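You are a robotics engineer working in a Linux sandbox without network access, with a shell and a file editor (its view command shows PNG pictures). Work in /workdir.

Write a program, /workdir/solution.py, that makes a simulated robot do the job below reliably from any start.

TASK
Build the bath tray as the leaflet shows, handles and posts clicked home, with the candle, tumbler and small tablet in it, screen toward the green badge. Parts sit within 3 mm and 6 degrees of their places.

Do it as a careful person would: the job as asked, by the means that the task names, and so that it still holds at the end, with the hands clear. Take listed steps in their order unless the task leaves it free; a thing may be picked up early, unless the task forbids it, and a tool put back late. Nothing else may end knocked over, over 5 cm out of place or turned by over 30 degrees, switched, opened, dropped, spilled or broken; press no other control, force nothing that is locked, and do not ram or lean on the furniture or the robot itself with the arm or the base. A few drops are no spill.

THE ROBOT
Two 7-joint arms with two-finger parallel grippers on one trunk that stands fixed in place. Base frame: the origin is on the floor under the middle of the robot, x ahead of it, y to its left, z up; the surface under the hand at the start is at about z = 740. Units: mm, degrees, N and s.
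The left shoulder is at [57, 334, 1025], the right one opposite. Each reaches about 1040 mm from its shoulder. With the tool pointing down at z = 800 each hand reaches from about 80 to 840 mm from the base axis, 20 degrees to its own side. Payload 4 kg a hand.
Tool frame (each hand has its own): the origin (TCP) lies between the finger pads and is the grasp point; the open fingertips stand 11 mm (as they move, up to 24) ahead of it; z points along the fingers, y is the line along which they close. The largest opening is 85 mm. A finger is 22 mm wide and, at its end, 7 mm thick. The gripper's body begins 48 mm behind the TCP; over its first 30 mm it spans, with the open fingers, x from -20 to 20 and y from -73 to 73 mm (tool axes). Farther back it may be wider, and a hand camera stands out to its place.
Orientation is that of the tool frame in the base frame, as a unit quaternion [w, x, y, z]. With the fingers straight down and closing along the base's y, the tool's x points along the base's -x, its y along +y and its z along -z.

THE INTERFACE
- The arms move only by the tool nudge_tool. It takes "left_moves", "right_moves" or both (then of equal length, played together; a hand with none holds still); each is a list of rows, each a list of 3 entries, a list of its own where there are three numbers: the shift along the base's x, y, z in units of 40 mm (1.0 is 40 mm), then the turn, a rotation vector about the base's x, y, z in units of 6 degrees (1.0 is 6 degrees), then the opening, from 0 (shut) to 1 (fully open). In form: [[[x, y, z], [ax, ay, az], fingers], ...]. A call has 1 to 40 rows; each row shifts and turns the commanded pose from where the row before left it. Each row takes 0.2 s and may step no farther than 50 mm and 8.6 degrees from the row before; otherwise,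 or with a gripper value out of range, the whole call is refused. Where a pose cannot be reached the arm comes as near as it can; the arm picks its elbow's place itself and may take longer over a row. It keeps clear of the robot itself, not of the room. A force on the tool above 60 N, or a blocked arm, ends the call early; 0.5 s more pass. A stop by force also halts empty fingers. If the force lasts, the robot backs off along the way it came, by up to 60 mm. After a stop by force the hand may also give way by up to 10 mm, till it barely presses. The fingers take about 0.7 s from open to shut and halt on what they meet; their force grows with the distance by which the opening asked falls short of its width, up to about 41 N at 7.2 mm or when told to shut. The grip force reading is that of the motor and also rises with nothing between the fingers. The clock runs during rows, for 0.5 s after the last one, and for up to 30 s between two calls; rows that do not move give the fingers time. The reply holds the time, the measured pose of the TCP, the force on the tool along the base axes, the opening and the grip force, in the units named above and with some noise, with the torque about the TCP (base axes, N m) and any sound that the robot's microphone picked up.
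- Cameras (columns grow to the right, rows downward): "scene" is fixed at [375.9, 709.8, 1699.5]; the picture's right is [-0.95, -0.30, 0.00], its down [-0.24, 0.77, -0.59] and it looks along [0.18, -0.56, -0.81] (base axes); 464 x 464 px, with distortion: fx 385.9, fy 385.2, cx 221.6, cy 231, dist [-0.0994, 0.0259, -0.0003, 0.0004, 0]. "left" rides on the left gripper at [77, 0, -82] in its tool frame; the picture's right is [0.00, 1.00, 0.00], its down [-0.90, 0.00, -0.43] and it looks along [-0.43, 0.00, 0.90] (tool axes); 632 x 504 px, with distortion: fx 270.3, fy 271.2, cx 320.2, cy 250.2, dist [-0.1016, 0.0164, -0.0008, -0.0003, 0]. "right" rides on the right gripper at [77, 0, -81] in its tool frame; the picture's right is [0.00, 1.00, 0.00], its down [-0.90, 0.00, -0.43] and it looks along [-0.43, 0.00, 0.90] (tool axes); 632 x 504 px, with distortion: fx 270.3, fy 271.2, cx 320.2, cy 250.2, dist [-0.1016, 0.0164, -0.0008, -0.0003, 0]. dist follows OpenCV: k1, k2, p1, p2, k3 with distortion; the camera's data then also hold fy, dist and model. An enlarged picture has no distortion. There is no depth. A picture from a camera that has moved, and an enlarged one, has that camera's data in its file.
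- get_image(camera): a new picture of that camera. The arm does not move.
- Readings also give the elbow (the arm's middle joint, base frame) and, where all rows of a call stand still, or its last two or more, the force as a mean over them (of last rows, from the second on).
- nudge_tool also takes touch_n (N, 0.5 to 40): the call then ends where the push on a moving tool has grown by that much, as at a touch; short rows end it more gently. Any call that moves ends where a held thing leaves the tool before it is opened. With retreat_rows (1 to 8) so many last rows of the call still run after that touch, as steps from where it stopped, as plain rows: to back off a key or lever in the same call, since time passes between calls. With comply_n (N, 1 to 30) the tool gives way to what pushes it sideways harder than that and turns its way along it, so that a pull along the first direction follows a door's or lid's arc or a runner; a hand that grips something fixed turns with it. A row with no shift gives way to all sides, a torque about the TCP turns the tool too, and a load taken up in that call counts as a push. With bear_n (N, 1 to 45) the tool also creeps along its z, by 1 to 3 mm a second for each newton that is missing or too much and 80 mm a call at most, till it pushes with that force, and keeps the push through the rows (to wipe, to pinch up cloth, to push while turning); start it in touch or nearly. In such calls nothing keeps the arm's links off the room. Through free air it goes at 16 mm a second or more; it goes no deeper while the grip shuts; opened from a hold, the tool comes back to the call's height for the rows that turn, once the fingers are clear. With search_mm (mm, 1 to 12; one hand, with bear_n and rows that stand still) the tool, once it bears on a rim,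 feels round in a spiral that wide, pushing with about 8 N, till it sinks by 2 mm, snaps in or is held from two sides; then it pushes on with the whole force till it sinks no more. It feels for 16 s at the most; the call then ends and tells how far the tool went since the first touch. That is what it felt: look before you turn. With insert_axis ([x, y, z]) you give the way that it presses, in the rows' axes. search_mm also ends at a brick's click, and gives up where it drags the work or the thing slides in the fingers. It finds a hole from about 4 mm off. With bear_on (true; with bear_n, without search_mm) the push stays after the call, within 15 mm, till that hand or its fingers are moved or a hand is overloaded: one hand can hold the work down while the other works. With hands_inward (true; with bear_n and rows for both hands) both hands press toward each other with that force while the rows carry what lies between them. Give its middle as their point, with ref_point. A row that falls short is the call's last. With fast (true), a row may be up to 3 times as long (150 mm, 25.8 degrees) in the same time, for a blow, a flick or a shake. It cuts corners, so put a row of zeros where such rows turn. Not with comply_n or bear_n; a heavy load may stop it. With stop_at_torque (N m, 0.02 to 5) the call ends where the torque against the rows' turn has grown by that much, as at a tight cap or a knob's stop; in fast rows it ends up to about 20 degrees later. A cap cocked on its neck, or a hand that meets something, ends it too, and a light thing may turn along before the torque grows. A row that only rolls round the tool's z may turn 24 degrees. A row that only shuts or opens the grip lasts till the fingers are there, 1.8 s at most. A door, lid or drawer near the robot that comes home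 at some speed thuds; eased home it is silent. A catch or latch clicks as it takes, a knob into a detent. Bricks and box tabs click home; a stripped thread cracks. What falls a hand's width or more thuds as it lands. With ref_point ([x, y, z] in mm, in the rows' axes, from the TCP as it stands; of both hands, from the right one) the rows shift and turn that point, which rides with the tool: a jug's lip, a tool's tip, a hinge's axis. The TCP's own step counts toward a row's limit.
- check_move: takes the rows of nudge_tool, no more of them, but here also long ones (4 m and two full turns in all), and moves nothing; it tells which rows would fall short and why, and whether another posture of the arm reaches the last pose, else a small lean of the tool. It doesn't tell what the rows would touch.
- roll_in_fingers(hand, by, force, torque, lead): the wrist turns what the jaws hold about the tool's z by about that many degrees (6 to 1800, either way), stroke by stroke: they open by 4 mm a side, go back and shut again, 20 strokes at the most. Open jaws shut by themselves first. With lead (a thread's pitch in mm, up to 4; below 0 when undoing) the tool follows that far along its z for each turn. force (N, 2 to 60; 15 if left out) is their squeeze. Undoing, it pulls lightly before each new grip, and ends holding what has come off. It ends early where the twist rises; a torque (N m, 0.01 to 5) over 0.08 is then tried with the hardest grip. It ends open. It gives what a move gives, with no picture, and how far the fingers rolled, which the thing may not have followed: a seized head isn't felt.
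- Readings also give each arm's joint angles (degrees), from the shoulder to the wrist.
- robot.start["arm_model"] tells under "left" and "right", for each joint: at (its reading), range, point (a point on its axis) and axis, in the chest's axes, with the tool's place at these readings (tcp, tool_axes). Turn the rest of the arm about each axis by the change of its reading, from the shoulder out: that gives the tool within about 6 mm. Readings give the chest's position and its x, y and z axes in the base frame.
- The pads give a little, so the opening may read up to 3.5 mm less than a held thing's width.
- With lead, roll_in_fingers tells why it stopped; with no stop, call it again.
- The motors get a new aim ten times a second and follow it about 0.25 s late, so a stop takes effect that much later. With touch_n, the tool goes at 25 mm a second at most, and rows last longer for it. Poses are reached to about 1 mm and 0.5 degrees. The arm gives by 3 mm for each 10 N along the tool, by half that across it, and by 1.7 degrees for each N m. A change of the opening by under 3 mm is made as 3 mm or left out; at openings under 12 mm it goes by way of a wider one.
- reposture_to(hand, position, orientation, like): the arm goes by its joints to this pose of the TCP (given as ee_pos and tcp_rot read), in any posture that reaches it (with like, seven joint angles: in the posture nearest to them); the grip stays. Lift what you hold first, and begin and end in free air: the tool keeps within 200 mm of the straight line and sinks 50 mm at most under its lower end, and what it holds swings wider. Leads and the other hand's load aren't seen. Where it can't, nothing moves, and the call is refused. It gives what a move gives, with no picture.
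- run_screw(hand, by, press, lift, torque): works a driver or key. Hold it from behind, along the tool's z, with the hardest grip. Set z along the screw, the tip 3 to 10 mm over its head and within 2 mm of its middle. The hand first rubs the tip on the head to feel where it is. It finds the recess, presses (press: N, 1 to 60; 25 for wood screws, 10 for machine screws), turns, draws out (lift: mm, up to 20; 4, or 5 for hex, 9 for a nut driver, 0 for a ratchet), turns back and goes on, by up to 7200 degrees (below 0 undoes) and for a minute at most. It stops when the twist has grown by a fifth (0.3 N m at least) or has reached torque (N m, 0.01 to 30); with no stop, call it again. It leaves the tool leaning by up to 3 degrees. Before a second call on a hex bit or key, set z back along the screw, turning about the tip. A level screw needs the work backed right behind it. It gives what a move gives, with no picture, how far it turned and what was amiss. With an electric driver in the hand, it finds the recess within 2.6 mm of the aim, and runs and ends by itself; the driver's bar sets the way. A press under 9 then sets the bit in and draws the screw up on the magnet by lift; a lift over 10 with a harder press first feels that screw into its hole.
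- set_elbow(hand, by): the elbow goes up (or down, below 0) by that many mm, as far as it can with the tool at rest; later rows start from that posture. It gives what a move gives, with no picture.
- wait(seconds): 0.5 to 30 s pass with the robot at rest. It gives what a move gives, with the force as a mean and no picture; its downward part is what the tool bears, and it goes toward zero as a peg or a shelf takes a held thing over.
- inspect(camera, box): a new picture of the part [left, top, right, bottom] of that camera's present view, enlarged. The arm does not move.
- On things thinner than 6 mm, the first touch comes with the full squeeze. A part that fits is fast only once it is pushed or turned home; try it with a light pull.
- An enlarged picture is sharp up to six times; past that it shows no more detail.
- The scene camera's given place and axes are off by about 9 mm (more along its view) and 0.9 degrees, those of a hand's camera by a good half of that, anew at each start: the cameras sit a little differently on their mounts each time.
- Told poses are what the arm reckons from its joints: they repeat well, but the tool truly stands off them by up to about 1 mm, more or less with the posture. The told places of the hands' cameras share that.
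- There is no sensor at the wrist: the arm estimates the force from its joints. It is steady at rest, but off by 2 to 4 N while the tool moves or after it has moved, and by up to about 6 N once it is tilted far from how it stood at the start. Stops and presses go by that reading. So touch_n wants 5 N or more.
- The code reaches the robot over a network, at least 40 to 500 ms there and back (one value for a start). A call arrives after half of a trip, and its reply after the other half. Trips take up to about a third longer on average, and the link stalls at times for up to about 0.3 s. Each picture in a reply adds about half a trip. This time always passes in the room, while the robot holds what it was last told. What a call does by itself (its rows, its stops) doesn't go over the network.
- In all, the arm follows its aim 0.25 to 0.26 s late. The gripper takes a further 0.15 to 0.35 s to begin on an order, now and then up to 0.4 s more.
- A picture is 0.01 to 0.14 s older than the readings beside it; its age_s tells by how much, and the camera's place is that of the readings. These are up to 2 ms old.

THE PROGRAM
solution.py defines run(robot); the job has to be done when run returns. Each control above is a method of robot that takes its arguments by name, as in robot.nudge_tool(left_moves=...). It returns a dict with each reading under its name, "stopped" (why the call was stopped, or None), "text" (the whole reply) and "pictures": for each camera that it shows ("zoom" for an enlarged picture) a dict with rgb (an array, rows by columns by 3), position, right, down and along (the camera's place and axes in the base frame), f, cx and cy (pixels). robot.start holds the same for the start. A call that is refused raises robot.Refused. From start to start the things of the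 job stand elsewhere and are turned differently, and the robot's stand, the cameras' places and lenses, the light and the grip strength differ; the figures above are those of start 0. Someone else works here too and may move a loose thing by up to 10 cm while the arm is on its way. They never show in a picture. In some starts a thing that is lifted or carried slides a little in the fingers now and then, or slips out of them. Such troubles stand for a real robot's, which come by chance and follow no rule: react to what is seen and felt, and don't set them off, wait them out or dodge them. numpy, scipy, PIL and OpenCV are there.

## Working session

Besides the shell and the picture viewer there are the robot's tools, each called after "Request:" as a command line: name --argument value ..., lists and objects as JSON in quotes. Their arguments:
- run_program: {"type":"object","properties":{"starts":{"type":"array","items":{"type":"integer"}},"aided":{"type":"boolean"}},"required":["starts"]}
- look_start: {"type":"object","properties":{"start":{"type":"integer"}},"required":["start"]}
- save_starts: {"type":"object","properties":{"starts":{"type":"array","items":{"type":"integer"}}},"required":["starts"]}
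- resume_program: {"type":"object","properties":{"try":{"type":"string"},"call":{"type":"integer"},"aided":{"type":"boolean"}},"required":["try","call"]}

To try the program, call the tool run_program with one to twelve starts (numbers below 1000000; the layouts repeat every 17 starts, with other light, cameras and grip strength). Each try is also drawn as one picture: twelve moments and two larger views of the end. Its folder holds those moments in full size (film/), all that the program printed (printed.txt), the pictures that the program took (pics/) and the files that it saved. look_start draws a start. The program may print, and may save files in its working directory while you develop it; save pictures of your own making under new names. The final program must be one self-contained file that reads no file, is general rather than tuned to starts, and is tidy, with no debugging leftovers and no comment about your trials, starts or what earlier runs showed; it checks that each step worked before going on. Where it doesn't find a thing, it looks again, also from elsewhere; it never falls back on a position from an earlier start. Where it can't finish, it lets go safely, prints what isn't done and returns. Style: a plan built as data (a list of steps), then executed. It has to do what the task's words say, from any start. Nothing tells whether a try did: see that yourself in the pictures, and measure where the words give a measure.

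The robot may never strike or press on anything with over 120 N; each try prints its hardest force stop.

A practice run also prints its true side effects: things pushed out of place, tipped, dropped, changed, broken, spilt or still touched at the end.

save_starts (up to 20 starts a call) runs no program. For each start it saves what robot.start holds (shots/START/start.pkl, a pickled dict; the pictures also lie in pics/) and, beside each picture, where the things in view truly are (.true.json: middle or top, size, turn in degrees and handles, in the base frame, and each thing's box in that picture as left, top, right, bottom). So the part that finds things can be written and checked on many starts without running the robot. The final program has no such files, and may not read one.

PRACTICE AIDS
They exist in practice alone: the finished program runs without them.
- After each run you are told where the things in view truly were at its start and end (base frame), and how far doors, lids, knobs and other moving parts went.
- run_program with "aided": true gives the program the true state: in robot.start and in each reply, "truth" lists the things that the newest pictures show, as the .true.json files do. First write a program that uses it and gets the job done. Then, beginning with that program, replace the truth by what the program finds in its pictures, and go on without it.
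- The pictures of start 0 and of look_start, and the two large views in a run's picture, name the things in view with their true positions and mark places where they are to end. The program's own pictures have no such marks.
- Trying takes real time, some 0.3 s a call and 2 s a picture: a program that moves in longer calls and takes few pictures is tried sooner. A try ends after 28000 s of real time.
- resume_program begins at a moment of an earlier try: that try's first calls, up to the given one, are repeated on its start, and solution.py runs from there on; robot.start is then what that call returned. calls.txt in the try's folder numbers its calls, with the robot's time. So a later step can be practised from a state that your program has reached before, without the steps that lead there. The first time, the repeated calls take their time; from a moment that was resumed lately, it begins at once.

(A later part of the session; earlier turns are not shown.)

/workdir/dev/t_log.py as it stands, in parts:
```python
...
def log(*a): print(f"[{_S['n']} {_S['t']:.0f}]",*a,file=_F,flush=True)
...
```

```bash
cd /workdir && cat > dev/sec.sh <<'E'
#!/bin/bash
# sec.sh run "step pattern" [maxlines] [cut]
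awk -v p="CARRY_OUT $2" '/CARRY_OUT/{on=index($0,p)>0} on' /workdir/runs/$1*/log.txt | head -${3:-60} | sed 's/stopped in row \([0-9]*\) ([a-z]* hand): the force on the tool changed.*/TOUCH \1/; s/\.0\([],]\)/\1/g; s/, /,/g' | cut -c1-${4:-200}
E
chmod +x dev/sec.sh; dev/sec.sh 014_start75 "handle" 48;  dev/sec.sh 014_start75 "post (left" 30 330| tail -19; ls runs/014_start75/film
```

```text
[179 336] CARRY_OUT handle (right)
[179 336] PICK right handle at [342,-155,757] site (0,0,27) tilt 0 tip 0 gap 10 cost 0.2 to [493,-271,768]
[180 342]   . l nud 25  [480.6,500.3,1040.4] F [-0,1,2] w 59.2  
[181 347]   . r nud 20  [343.3,-154.5,829.3] F [0,-1,-0] w 41.9  
[182 347]   fit confirm handle sup 0.70 n 126 dbt 0.92 d [0.8,0.1,-0.3] r [0.1,0,-0.2] at [342.7,-154.6,739.7]
[183 348]   . r nud 1  [344.4,-154.3,814.9] F [0,-1,1] w 41.9  
[184 350]   . r nud 8 {'touch_n': 10} [344.4,-154.4,778.9] F [1,-0,0] w 41.9  
[185 353]   . r nud 5  [344.4,-154.3,779.2] F [2,-0,1] w 22.0  
[186 354]   . r nud 3  [344.4,-154.5,803.4] F [1,-0,0] w 22.0  
[186 354] INSERT 
[187 359]   . r nud 21  [493.9,-271.7,840.3] F [1,-1,1] w 22.0  
[188 359]   fit measure_load handle sup 0.74 n 76 dbt 1.54 d [-1.2,-0.6,-2] r [-0.2,0.7,-1.3] at [493,-270.6,799.1]
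[188 359]   fit measure_tray frame sup 0.89 n 571 dbt 0.25 d [0.9,1,-0.6] r [0,0,0] at [506.9,-8.4,739.7]
[189 360]   . r nud 3  [496,-270.6,828.6] F [1,-1,-0] w 22.0  
[190 360]   fit measure_load handle sup 0.74 n 76 dbt 1.40 d [1,-0.2,1.4] r [-0.7,-1,-0.5] at [496.9,-269.8,788.8]
[190 360]   fit measure_tray frame sup 0.91 n 511 dbt 0.27 d [-0.4,-0.4,-0.2] r [0,0,0] at [506.5,-8.8,739.5]
[191 362]   . r nud 1  [493.1,-271.2,823.9] F [1,-1,-1] w 22.0  
[192 362]   . r nud 1  [493.1,-272.2,822] F [1,-0,-0] w 22.0  
[193 363]   . r nud 1  [494.1,-270.7,820.9] F [2,-0,-0] w 22.0  
[194 364]   . r nud 1  [493.1,-272.1,820.5] F [1,-0,0] w 22.0  
[195 367]   . r nud 11 {'touch_n': 12} [493.4,-271.4,808.3] F [1,1,9] w 22.0  
[196 369]   . r nud 9 {'bear_n': 30,'insert_axis': [0,0,-1]} [493.3,-271.1,806.9] F [-5,1,30] w 22.0  heard: snap
[197 369]   fit measure_load handle sup 0.73 n 78 dbt 1.72 d [-1.6,0.1,-0.7] r [-0.5,0,-0.6] at [492.1,-269.9,766.4]
[197 369]   fit measure_tray frame sup 0.90 n 415 dbt 0.33 d [-0.1,0.2,0.2] r [0,0,0.1] at [506.4,-8.6,739.7]
[198 371]   . r nud 1  [493.3,-270.9,806.8] F [-5,1,28] w 22.0  
[199 373]   . r nud 3  [492.9,-270.9,806.8] F [2,0,1] w 36.9  
[200 375]   . r nud 5  [492.6,-273.2,843.8] F [1,-1,0] w 36.9  
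[201 375]   fit measure_tray frame sup 0.89 n 608 dbt 0.24 d [-0.3,-0.1,-0.2] r [0,0,-0.1] at [506.2,-8.7,739.5]
[201 375]   fit check handle sup 0.95 n 139 dbt 1.31 d [-0.5,-0.8,-0.1] r [0.4,-1.1,0.5] at [492.8,-271.1,767.5]
[201 375] CHECK -> [1,1.3]
[201 375] CARRY_OUT handle (left)
[201 375] PICK left handle at [337,226,751] site (-42,0,5) tilt 30 tip 0 gap 10 cost 9.4 to [480,390,748]
[202 379]   . r nud 12  [481.8,-499.2,1026.2] F [0,-0,-0] w 36.9  
[203 383]   . l nud 16  [325.6,179,811] F [-1,3,3] w 41.9  
[204 383]   fit confirm handle sup 0.65 n 151 dbt 0.83 d [0.7,-0.8,0.1] r [-0,-0,-0.2] at [326,236.6,751.1]
[205 385]   . l nud 1  [321.2,183.1,799.9] F [-0,0,3] w 41.9  
[206 386]   . l nud 8 {'touch_n': 10} [315.9,189.1,785.9] F [-0,2,3] w 42.5 TOUCH 6
[207 387]   . l nud 1  [329.9,175.3,820.6] F [-1,1,1] w 41.9  
[207 387] TROUBLE pick the fingers met something on their way to it
[207 387] SEARCH 
[208 388]   . r nud 2  [480.1,-499.1,1039.9] F [0,0,0] w 36.9  
[209 391]   . l nud 9  [385.3,278.4,959] F [-1,1,-1] w 85.2  
[211 396]   . l nud 20  [269.5,239.3,959.2] F [1,2,1] w 85.2  
[213 402]   . l nud 24  [268.7,211.9,959] F [1,4,1] w 85.2  
[214 402] TAKE_STOCK ['handle']
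[214 402]   fit measure_tray frame sup 0.75 n 1957 dbt 0.18 d [0,-0.8,1.2] r [0,0,0.1] at [506.2,-9.6,740.8]
[214 402] TAKE_STOCK -> ['missing','last','handle',[338,225.9,751],[0.72,-0.7,0]]
[214 402] PICK left handle at [338,226,751] site (-42,0,5) tilt 30 tip 0 gap 10 cost 9.4 to [480,390,748]
[250 479]   fit confirm post sup 0.92 n 166 dbt 0.90 d [-1.1,-0.2,0.3] r [-0,0,0] at [644.4,49.6,747.3]
[251 481]   . l nud 1  [646.3,49.8,862.4] F [-1,1,1] w 33.5  
[252 483]   . l nud 8 {'touch_n': 10} [646,50.5,825.6] F [0,2,2] w 33.5  
[253 485]   . l nud 5  [646.1,50.4,826] F [-0,2,3] w 13.9  
[254 486]   . l nud 3  [646,50.8,850.1] F [0,1,-0] w 13.9  
[254 486] INSERT 
[255 489]   . l nud 8  [537.7,56.4,900.3] F [1,3,1] w 13.9  
[256 489]   fit measure_load post sup 0.90 n 48 dbt 3.83 d [-0.5,1,0.8] r [-0.7,-1.7,-0] at [536.7,56.8,822.1]
[256 489]   fit measure_tray frame sup 0.86 n 1289 dbt 0.11 d [-0.3,0.5,-0.2] r [0,0,-0.1] at [505.8,-9.2,740.4]
[257 490]   . l nud 3  [539,55.3,886] F [1,3,3] w 13.9  
[259 490]   fit measure_load post sup 0.87 n 103 dbt 2.33 d [-1.9,2.1,-2.7] r [-1.9,-0.7,-0.2] at [534.9,57,805.1]
[259 490]   fit measure_tray frame sup 0.90 n 1774 dbt 0.09 d [0.2,-0.3,-0.1] r [0,0,-0] at [506,-9.5,740.3]
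[260 492]   . l nud 1  [540.1,51.3,885.6] F [0,3,2] w 13.9  
[261 493]   . l nud 1  [539.7,51.2,883.3] F [0,2,2] w 13.9  
[262 496]   . l nud 15 {'touch_n': 12} [539.3,51.3,863.2] F [-2,3,5] w 13.9  
[263 499]   . l nud 9 {'bear_n': 30,'insert_axis': [0,0,-1]} [541.9,50.4,843.9] F [-2,4,20] w 13.9  heard: snap
[264 499]   fit measure_load post sup 0.64 n 50 dbt 3.84 d [-1.6,1.5,7.4] r [-0.6,-2.3,-0] at [536.9,55,770.7]
[264 499]   fit measure_tray frame sup 0.91 n 965 dbt 0.11 d [0.3,0.2,0.1] r [-0,0,-0] at [506.4,-9.3,740.4]
[265 500]   . l nud 1  [541.6,50.5,843.9] F [-2,4,19] w 13.9  
00_0s.png
01_36s.png
02_64s.png
03_136s.png
04_174s.png
05_218s.png
06_275s.png
07_342s.png
08_431s.png
09_594s.png
10_733s.png
11_896s.png
```

```bash
cd /workdir && dev/sec.sh 014_start68 "back bar" 40 150| grep -v "measure_tray" | tail -26; dev/sec.sh 014_start75 "tablet" 40 150 | grep -v measure_tray; grep -h "CHECK\|CARRY" runs/014_start68/log.txt | cut -d' ' -f4- | tr '\n' ' '; ls runs/014_start68/*bar.jpg runs/014_start75/*tablet.jpg | tr '\n' ' '
```

```text
[350 760] CARRY_OUT back bar (middle)
[350 760] PICK right back bar at [702,-391,747] site (0,0,7.0) tilt 0 tip 0 gap 10 cost 0.2 to [561,11,866]
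[351 767]   . r nud 28  [701.8,-389.1,817] F [-1,-0,2] w 41.1  
[352 767]   fit confirm back bar sup 0.98 n 128 dbt 0.63 d [-0.9,0.9,-0.3] r [-0.1,-0,-0] at [701.5,-389.9,739.7]
[353 769]   . r nud 1  [701.4,-388.4,803.6] F [0,-2,2] w 41.1  
[354 771]   . r nud 8 {'touch_n': 10} [701.7,-388.5,766.7] F [-0,-2,3] w 41.1  
[355 774]   . r nud 5  [701.8,-388.5,767.1] F [-1,-2,3] w 20.1  
[356 775]   . r nud 3  [701.5,-388.9,791.4] F [-0,-1,-0] w 20.1  
[356 775] INSERT 
[357 782]   . r nud 28  [560.5,11.7,926.5] F [2,-2,1] w 20.1  
[358 782]   fit measure_load back bar sup 0.95 n 98 dbt 0.67 d [-0.6,0.7,0] r [-0,-0,0.1] at [560.6,13.6,899.4]
[359 784]   . r nud 3  [560.6,10.8,912.9] F [2,-1,2] w 20.1  
[360 784]   fit measure_load back bar sup 0.95 n 98 dbt 0.60 d [-0,-0,0] r [0,-0.1,0] at [560.7,12.7,885.9]
[361 785]   . r nud 1  [561,9.3,908.3] F [2,-1,1] w 20.1  
[362 786]   . r nud 1  [560,10.2,906.5] F [2,-2,1] w 20.1  
[363 788]   . r nud 1  [561,9.5,905.5] F [3,-1,2] w 20.1  
[364 791]   . r nud 11 {'touch_n': 12} [561.2,9.7,893.7] F [-2,-2,6] w 20.1  
[365 791]   fit measure_load back bar sup 0.99 n 97 dbt 0.64 d [0,0.2,-0.4] r [-0.2,-0,0] at [561.3,12,866.3]
[366 792]   . r nud 1  [560.9,9.6,894.3] F [-0,-2,2] w 20.1  
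[367 794]   . r nud 3  [561,9.5,894.8] F [-0,-1,2] w 34.9  
[368 796]   . r nud 5  [561.1,9.4,945.4] F [-1,-2,3] w 34.9  
[369 796]   fit check back bar sup 0.60 n 122 dbt 2.08 d [1.9,-1.4,-3] r [3.6,0.2,1.5] at [562.9,10.5,862.9]
[369 796] CHECK -> [3.8,3.9]
[526 850] CARRY_OUT tablet (middle)
[526 850] PICK right tablet at [716,-120,812] site (0,0,122) tilt 7 tip 22 gap 10 cost 0.5 to [480,-7,794]
[527 856]   . l nud 24  [480.2,499.8,1040.3] F [-1,1,1] w 68.5  
[528 861]   . r nud 17  [723.4,-119.2,929.9] F [-0,-2,0] w 27.3  
[529 861]   fit confirm tablet sup 0.95 n 197 dbt 0.63 d [1.2,0.6,-0.3] r [0.3,-0.5,-0.1] at [699.9,-121.1,746.8]
[530 862]   . r nud 1  [726.4,-118.5,916.5] F [1,0,1] w 27.3  
[531 865]   . r nud 8 {'touch_n': 10} [729.9,-117.8,879.6] F [2,-2,1] w 27.3  
[532 868]   . r nud 10  [684.4,-121.5,880.1] F [1,-0,0] w 17.1  
[533 870]   . r nud 5  [684.6,-121.6,880.4] F [2,-1,1] w 6.8  
[534 871]   . r nud 3  [684.7,-121.8,903.8] F [1,-1,-3] w 6.8  
[534 871] INSERT 
[535 875]   . r nud 15  [480.5,-4.3,955.4] F [0,-2,-2] w 6.8  
[536 875]   fit measure_load tablet sup 0.78 n 49 dbt 3.73 d [0.8,6.7,2.4] r [3.2,0.6,-0.1] at [480,5.3,825.4]
[537 876]   . r nud 3  [479.1,-7.8,939.3] F [1,-0,-3] w 6.8  
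[538 876]   fit measure_load tablet sup 0.83 n 50 dbt 4.00 d [0.1,4.4,-5] r [-4.9,-0,0.3] at [480.6,-6.4,804.2]
[539 878]   . r nud 2  [478,-19.5,940] F [0,-1,-4] w 6.8  
[540 879]   . r nud 1  [478.3,-19.7,937.5] F [0,-0,-3] w 6.8  
[541 881]   . r nud 10 {'touch_n': 12} [479.4,-17.9,927.4] F [-0,2,6] w 6.8  
[542 881]   fit measure_load tablet sup 0.84 n 53 dbt 4.03 d [0,-0.8,-2.8] r [-2.6,0.1,0.1] at [480.9,-10.5,790]
[543 882]   . r nud 1  [478.7,-19.6,927.1] F [1,1,0] w 6.8  
[544 884]   . r nud 3  [478.6,-19.7,926] F [1,-1,1] w 22.3  
[545 888]   . r nud 14  [529.5,-22.6,914.8] F [0,-1,1] w 22.3  
[546 889]   . r nud 3  [529.3,-22.6,915.5] F [0,-2,1] w 50.5  
[547 891]   . r nud 5  [528.4,-24.6,965.8] F [1,-0,-1] w 50.5  
[548 891]   fit check tablet sup 0.76 n 182 dbt 1.25 d [-1.7,-3.1,2.9] r [2.4,1.3,-0] at [476.7,-8.5,796.7]
[548 891] CHECK -> [4.5,2.7]
[549 896]   . r nud 18  [480.2,-499.7,1038.4] F [3,1,1] w 50.5  
[549 896] END
socket slat (left) -> [0.4, 0.2] socket slat (right) -> [0.1, 0.3] plain slat (right) -> [0.8, 0.4] plain slat (middle) -> [0.2, 0.2] plain slat (left) -> [0.3, 0.6] peg slat (left) -> [0.7, 0.6] peg slat (right) -> [0.9, 0.5] handle (right) handle (left) post (left) -> [0.4, 0.4] post (right) -> [1.9, 2.4] grooved ledge (middle) -> [0.5, 0.1] back bar (middle) -> [3.8, 3.9] tumbler holder (right) -> [0.3, 0.3] votive dish (left) -> [1.2, 0.7] candle (left) -> [1.8, 1.0] tumbler (right) -> [1.5, 0.5] tablet (middle) -> [8.2, 1.5] runs/014_start68/f352_bar.jpg runs/014_start68/f358_bar.jpg runs/014_start68/f360_bar.jpg runs/014_start68/f365_bar.jpg runs/014_start68/f369_bar.jpg runs/014_start75/f529_tablet.jpg runs/014_start75/f536_tablet.jpg runs/014_start75/f538_tablet.jpg runs/014_start75/f542_tablet.jpg runs/014_start75/f548_tablet.jpg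 
```

```bash
cd /workdir && wc -l src/* dev/* && cat src/a_geom.py src/b_shapes.py
```

```text
     80 src/a_geom.py
    225 src/b_shapes.py
    371 src/c_vision.py
    164 src/d_arm.py
    160 src/e_bench.py
    222 src/f_grips.py
     39 src/g_plan.py
    356 src/h_build.py
      2 dev/all11.sh
      2 dev/all13.sh
     47 dev/base.py
      8 dev/bench_0.pkl
      5 dev/bench_1.pkl
      6 dev/bench_10.pkl
     12 dev/bench_11.pkl
      8 dev/bench_12.pkl
     12 dev/bench_13.pkl
      9 dev/bench_14.pkl
      8 dev/bench_2.pkl
     19 dev/bench_3.pkl
      6 dev/bench_4.pkl
      5 dev/bench_5.pkl
      9 dev/bench_6.pkl
      4 dev/bench_7.pkl
      7 dev/bench_8.pkl
      3 dev/bench_9.pkl
      2 dev/build.sh
     23 dev/cal.py
      2 dev/cal_3.pkl
      2 dev/cal_35.pkl
      1 dev/cal_51.pkl
      0 dev/cal_53.pkl
      0 dev/cal_55.pkl
      0 dev/cal_56.pkl
      1 dev/cal_57.pkl
      1 dev/cal_58.pkl
      0 dev/cal_60.pkl
      1 dev/cal_61.pkl
      1 dev/cal_62.pkl
      1 dev/cal_63.pkl
      2 dev/cal_64.pkl
      0 dev/cal_65.pkl
      0 dev/cal_8.pkl
     13 dev/data.py
     23 dev/kin.py
   3027 dev/m.png
  11435 dev/m2.png
     10 dev/m51.py
     12 dev/mont.py
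      8 dev/o1.txt
      7 dev/o2.txt
     20 dev/rec.py
     20 dev/rect.py
      3 dev/sec.sh
   1617 dev/sol.py
     16 dev/t1.py
      9 dev/t10.py
     17 dev/t11.py
     14 dev/t12.py
     21 dev/t13.py
      9 dev/t2.py
     13 dev/t3.py
     34 dev/t4.py
     18 dev/t5.py
      4 dev/t6.py
      7 dev/t7.py
     12 dev/t8.py
     18 dev/t9.py
     64 dev/t_log.py
     40 dev/t_measure.py
     19 dev/t_survey.py
     32 dev/vz.py
  18368 total
"""Builds the bath tray of the leaflet with two arms and their hand cameras.

Lengths are in mm, angles in degrees, poses are 4 x 4 matrices.
"""
from dataclasses import dataclass
from functools import cached_property, lru_cache
from itertools import product

import cv2
import numpy as np
from scipy.optimize import linprog
from scipy.spatial.transform import Rotation

# ---------------------------------------------------------------- geometry

TABLE = 740.0
X, Y, Z = np.eye(3)


def pose(position=(0, 0, 0), rotation=None):
    t = np.eye(4)
    t[:3, 3] = position
    if rotation is not None:
        t[:3, :3] = rotation
    return t


def turn(vector):
    """The rotation matrix of a rotation vector in degrees."""
    return cv2.Rodrigues(np.radians(np.asarray(vector, float)))[0]


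def turn_between(a, b):
    """The rotation vector, in base axes, that turns pose a into pose b."""
    return Rotation.from_matrix(b[:3, :3] @ a[:3, :3].T).as_rotvec(degrees=True)


def planar(x, y, z, yaw=0.0):
    return pose((x, y, z), turn(Z * yaw))


def shifted(t, by):
    return pose(t[:3, 3] + by, t[:3, :3])


def inverse(t):
    return pose(-t[:3, :3].T @ t[:3, 3], t[:3, :3].T)


def apply(t, points):
    return np.asarray(points, float) @ t[:3, :3].T + t[:3, 3]


def norm(v):
    return np.linalg.norm(v, axis=-1)


def unit(v):
    return v / np.maximum(norm(v), 1e-9)[..., None]


def angle(a, b):
    return float(np.degrees(np.arccos(np.clip(unit(a) @ unit(b), -1, 1))))


def heading(v):
    return float(np.degrees(np.arctan2(v[1], v[0])))


def glide(a, b, laps=0, step=40.0, turn_step=7.5):
    """Poses from a to b: a straight line, a spin about the vertical (with whole laps added) and a tilt."""
    x, y, z, w = Rotation.from_matrix(b[:3, :3] @ a[:3, :3].T).as_quat(canonical=True)
    spin = np.degrees(2 * np.arctan2(z, w)) + 360 * laps
    tilt = turn_between(a, pose(rotation=turn(-Z * spin)) @ b)
    way = b[:3, 3] - a[:3, 3]
    n = int(max(1, np.ceil(norm(way) / step), np.ceil(np.hypot(spin, norm(tilt)) / turn_step)))
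    return [pose(a[:3, 3] + s * way, turn(Z * spin * s) @ turn(tilt * s) @ a[:3, :3])
            for s in np.arange(1, n + 1) / n]


# ---------------------------------------------------------------- shapes


@dataclass
class Solid:
    """A box, or a cylinder along its z (narrower by taper at its foot)."""
    pose: np.ndarray
    half: np.ndarray
    round: bool = False
    bevel: float = 0.0
    taper: float = 0.0
    colour: str = None

    def corners(self, grow=0.0):
        if not self.round:
            return apply(self.pose, np.array(list(product((-1, 1), repeat=3))) * (self.half + grow))
        rim = circle(16)
        return apply(self.pose, np.vstack([rim * (self.half[0] + grow - less) + Z * end * (self.half[2] + grow)
                                           for end, less in ((1, 0), (-1, self.taper))]))

    def edges(self, step):
        """Rows of point, tangent and the normals of the two faces that meet there."""
        rows = []
        if self.round:
            for end, less in ((1, 0), (-1, self.taper)):
                rows.append(ring_edges(Z * end * self.half[2], self.half[0] - less, end, 1, step))
        else:
            for k, a, b in product(range(3), (-1, 1), (-1, 1)):
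                along, first, second = np.roll(np.eye(3), -k, axis=0) * [[1], [a], [b]]
                reach = self.half[k] - self.bevel - 1
                at = np.linspace(-reach, reach, max(3, int(2 * reach / step)))[:, None] * along
                at += (first + second) * self.half
                rows.append(np.stack(np.broadcast_arrays(at, along, first, second), axis=1))
        rows = np.concatenate(rows) @ self.pose[:3, :3].T
        rows[:, 0] += self.pose[:3, 3]
        return rows


def circle(n):
    a = np.arange(n) * 2 * np.pi / n
    return np.column_stack([np.cos(a), np.sin(a), np.zeros(n)])


def ring_edges(centre, radius, facing, outward, step):
    rim = circle(max(16, int(2 * np.pi * radius / step)))
    return np.stack(np.broadcast_arrays(centre + rim * radius, np.cross(Z, rim), Z * facing, rim * outward), axis=1)


def box(length, width, foot, top, x=0.0, y=0.0, within=pose(), **more):
    return Solid(within @ pose((x, y, (foot + top) / 2)), np.array([length, width, top - foot]) / 2, **more)


def rod(diameter, foot, top, x=0.0, y=0.0, **more):
    return box(diameter, diameter, foot, top, x, y, round=True, **more)


class Bodies:
    """Many solids in one frame, for distances and lines of sight."""

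    def __init__(self, placed):
        placed = [(t @ s.pose, s) for t, solids in placed for s in solids]
        self.poses = np.array([t for t, _ in placed]).reshape(-1, 4, 4)
        self.half = np.array([s.half for _, s in placed]).reshape(-1, 3)
        self.round = np.array([s.round for _, s in placed], bool)

    def local(self, points, which):
        return (points - self.poses[which, None, :3, 3]) @ self.poses[which, :3, :3]

    def distance(self, points, limit=60.0):
        """Signed distance from each point to the nearest solid, up to the limit."""
        centres = self.poses[:, :3, 3]
        extent = (np.abs(self.poses[:, :3, :3]) @ self.half[..., None])[..., 0] + limit
        near = ((centres + extent > points.min(0)) & (centres - extent < points.max(0))).all(1)
        local, is_round = np.abs(self.local(points, near)), self.round[near]
        out = local - self.half[near, None]
        out[is_round, :, 0] = norm(local[is_round, :, :2]) - self.half[near][is_round, :1]
        out[is_round, :, 1] = -1e3
        return (norm(np.maximum(out, 0)) + np.minimum(out.max(2), 0)).min(0, initial=limit)

    def hide(self, points, eye, grow=0.0):
        """Which points cannot be seen from the eye."""
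        if not len(points):
            return np.zeros(0, bool)
        centres = self.poses[:, :3, 3]
        extent = (np.abs(self.poses[:, :3, :3]) @ self.half[..., None])[..., 0] + grow
        near = ((centres + extent > np.minimum(points.min(0), eye))
                & (centres - extent < np.maximum(points.max(0), eye))).all(1)
        start, half, is_round = self.local(points, near), self.half[near, None] + grow, self.round[near]
        way = self.local(eye[None], near) - start + 1e-9
        first, last = (-np.sign(way) * half - start) / way, (np.sign(way) * half - start) / way
        s, w = start[is_round, :, :2], way[is_round, :, :2]
        a, b = (w * w).sum(2), (s * w).sum(2)
        square = b * b - a * ((s * s).sum(2) - half[is_round, :, 0] ** 2)
        root = np.sign(square) * np.sqrt(np.abs(square))
        first[is_round, :, 0], last[is_round, :, 0] = (-b - root) / a, (-b + root) / a
        return (np.maximum(first.max(2), 0) < np.minimum(last.min(2), 1)).any(0)


class Shape:
    """A kind of thing: its solids, the rims of its holes (x, y, z, diameter, facing) and its colour.

    The origin is the middle of its underside. It looks the same after a turn by 360 / fold about z (any turn at 0).
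    It is looked for in level slices at the given shares of its height. Its mark is a spot that is dark or not
    and so tells it from things like it.
    """

    def __init__(self, name, colour, solids, holes=(), fold=2, step=4.0, slices=(0.2, 0.85), mark=None):
        self.name, self.colour, self.solids, self.fold = name, colour, solids, fold
        self.slices, self.mark = slices, mark
        self.bodies = Bodies([(pose(), solids)])
        self.cores = Bodies([(pose(), [Solid(s.pose, s.half - max(s.bevel, s.taper), s.round) for s in solids])])
        rows, self.bevels, self.plain = [], [], []
        for solid in solids:
            edges = solid.edges(step)
            others = Bodies([(pose(), [s for s in solids if s is not solid])])
            rows.append(edges[others.distance(edges[:, 0]) > 0.3])
            self.bevels += [solid.bevel] * len(rows[-1])
            self.plain += [solid.colour is None] * len(rows[-1])
        for x, y, z, diameter, facing in holes:
            rows.append(ring_edges((x, y, z), diameter / 2, facing, 1, step))
            rows[-1][:, 3] = rows[-1][:, 2]
            self.bevels += [0.0] * len(rows[-1])
            self.plain += [False] * len(rows[-1])
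        self.edges, self.bevels, self.plain = np.concatenate(rows), np.array(self.bevels), np.array(self.plain)
        self.corners = np.vstack([s.corners() for s in solids])
        self.middle = (self.corners.min(0) + self.corners.max(0)) / 2
        self.radius = norm(self.corners - self.middle).max()
        self.points = np.vstack([self.edges[::2, 0]] + [
            np.linspace(*s.corners().reshape(2, -1, 3)[:, ::2], int(s.half[2] / 5) + 2).reshape(-1, 3)
            for s in solids if s.round])

    def seen_edges(self, eye):
        """Points and tangents of the edges that face the eye, their outward side, and which are outline."""
        at, along, first, second = self.edges.transpose(1, 0, 2)
        sight = unit(eye - at)
        faces = np.stack([(first * sight).sum(1), (second * sight).sum(1)]) > 0
        outline = faces[0] != faces[1]
        out = unit(np.cross(along, sight))
        out *= np.where((out * (first + second)).sum(1) < 0, -1, 1)[:, None]
        at = at + self.bevels[:, None] * (np.where(outline[:, None], out, unit(first + second)) - first - second)
        keep = faces.any(0)
        found = [(at[keep], out[keep], (outline & self.plain)[keep])]
        for s in self.solids:
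            local = apply(inverse(s.pose), eye)
            if s.round and norm(local[:2]) > s.half[0] + 0.1 * abs(local[2]):
                spread = np.degrees(np.arccos(s.half[0] / norm(local[:2])))
                up = np.linspace(-1, 1, max(3, int(s.half[2] / 1.5)) + 2)[1:-1, None]
                for side in (-1, 1):
                    radial = turn(Z * (heading(local) + side * spread)) @ X
                    line = apply(s.pose, radial * (s.half[0] - s.taper * (1 - up) / 2) + Z * up * s.half[2])
                    found.append((line, np.tile(s.pose[:3, :3] @ radial, (len(up), 1)),
                                  np.full(len(up), s.colour is None)))
        at, out, outline = (np.concatenate(column) for column in zip(*found))
        keep = ~self.cores.hide(at, eye, -0.3)
        return at[keep], out[keep], outline[keep]

    def resting(self, rotation, level=TABLE):
        """Its pose with that rotation, its middle over the origin and its lowest point at the level."""
        middle = rotation @ self.middle
        return pose((-middle[0], -middle[1], level - (self.corners @ rotation[2]).min()), rotation)


def through_holes(spacing, top):
    return [(x, 0, z, 9.6, facing) for x in (-spacing, spacing) for z, facing in ((0, -1), (top, 1))]


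PITCH = 66.0        # from slat to slat
RAIL_TOP = 28.0
DECK = RAIL_TOP + 14.0
SLAT = box(176, 44, 0, 14)

FRAME = Shape("frame", "wood",
              [box(22, 550, 0, RAIL_TOP, x=x, bevel=1) for x in (-75, 75)]
              + [box(128, 26, 0, RAIL_TOP, y=y, bevel=1) for y in (-262, 262)]
              + [rod(7, RAIL_TOP, 38, x, PITCH * k, colour="peg") for x in (-75, 75) for k in range(-3, 4)]
              + [rod(7, RAIL_TOP, 38, x, y, colour="steel") for x in (-42, 42) for y in (-262, 262)], step=6)
PLAIN_SLAT = Shape("plain slat", "wood", [SLAT], through_holes(75, 14), mark=((0, 0, 19), False))
PEG_SLAT = Shape("peg slat", "wood", [SLAT, rod(7.6, 14, 22.5, colour="black")], through_holes(75, 14),
                 mark=((0, 0, 19), True))
SOCKET_SLAT = Shape("socket slat", "walnut", [SLAT, rod(26, 14, 30, x=25, colour="peg"),
                                              rod(7, 14, 22.5, x=-25, colour="peg")],
                    through_holes(75, 14) + [(25, 0, 30, 16.5, 1)], fold=1, mark=((25, 0, 30), True))
LEDGE = Shape("grooved ledge", "wood", [box(180, 26, 0, 12)] + [box(180, 6, 12, 20, y=y) for y in (-10, 10)],
              through_holes(PITCH, 12))
BAR = Shape("back bar", "walnut", [box(180, 20, 0, 14)], through_holes(PITCH, 14))
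HANDLE = Shape("handle", "black", [box(112, 22, 21, 33, bevel=3)] + [rod(21.6, 0, 21, x=x) for x in (-42, 42)],
               step=3)
POST = Shape("post", "steel", [rod(14, 0, 84), rod(7, 84, 93.5)], fold=0)
DISH = Shape("votive dish", "brass", [rod(48, 0, 25)], [(0, 0, 25, 41, 1)], fold=0)
HOLDER = Shape("tumbler holder", "teal", [rod(59, 0, 27)], [(0, 0, 27, 53, 1)], fold=0)
CANDLE = Shape("candle", "white", [rod(38, 0, 45.3)], fold=0, step=3)
TUMBLER = Shape("tumbler", "pink", [rod(55, 0, 88, taper=3.5)], [(0, 0, 88, 49, 1)], fold=0)
TABLET = Shape("tablet", "screen", [box(200, 7, 0, 135)], fold=1, slices=(0.12, 0.9))
STAND = Shape("tablet stand", "wood", [box(126, 8, 0, 17, y=-10), box(126, 80, 0, 8, y=26), box(126, 30, 0, 70, y=40)], fold=1)
LEAFLET = Shape("leaflet", "white", [box(432, 3, 0, 340)], fold=1, step=10, slices=(0.02,))
BLOCK = Shape("post block", "wood", [box(110, 42, 0, 22, bevel=1)], [(x, 0, 22, 17, 1) for x in (-30, 30)])


def fingertip(width):
    """How far the fingertips stand ahead of the TCP at an opening."""
    return np.sqrt(57.5 ** 2 - (width / 2 - 5.5) ** 2) - 33.0


def hand_solids(width):
    """The fingers and their links, then the gripper's body, in the tool frame."""
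    def link(side, a, b, broad, thick):
        a, b = np.array([0, side * a[0], a[1]]), np.array([0, side * b[0], b[1]])
        along = unit(b - a)
        return box(broad, thick, 0, norm(b - a), within=pose(a, np.column_stack([X, np.cross(along, X), along])))

    half, tip = width / 2, fingertip(width)
    elbow = (55 + width / 12, -72 - width / 4)
    solids = []
    for side in (-1, 1):
        solids += [link(side, (half + 3.75, tip), (half + 3.75, tip - 38), 22, 7.5),
                   link(side, (half + 5, tip - 12), (half + 12, tip - 45), 15, 9),
                   link(side, (half + 2, tip - 49), (half + 31, tip - 58), 28, 14),
                   link(side, (half + 9, tip - 46), (13, -84), 39, 12),
                   link(side, (half + 25.5, tip - 57), elbow, 28, 13)]
    return solids + [box(40, 130, -100, -78), rod(78, -150, -70)]


WRIST = [box(70, 36, -122, -76, x=70), box(50, 60, -165, -135, x=58), box(30, 36, -120, -82, x=-41), rod(88, -360, -150)]
```

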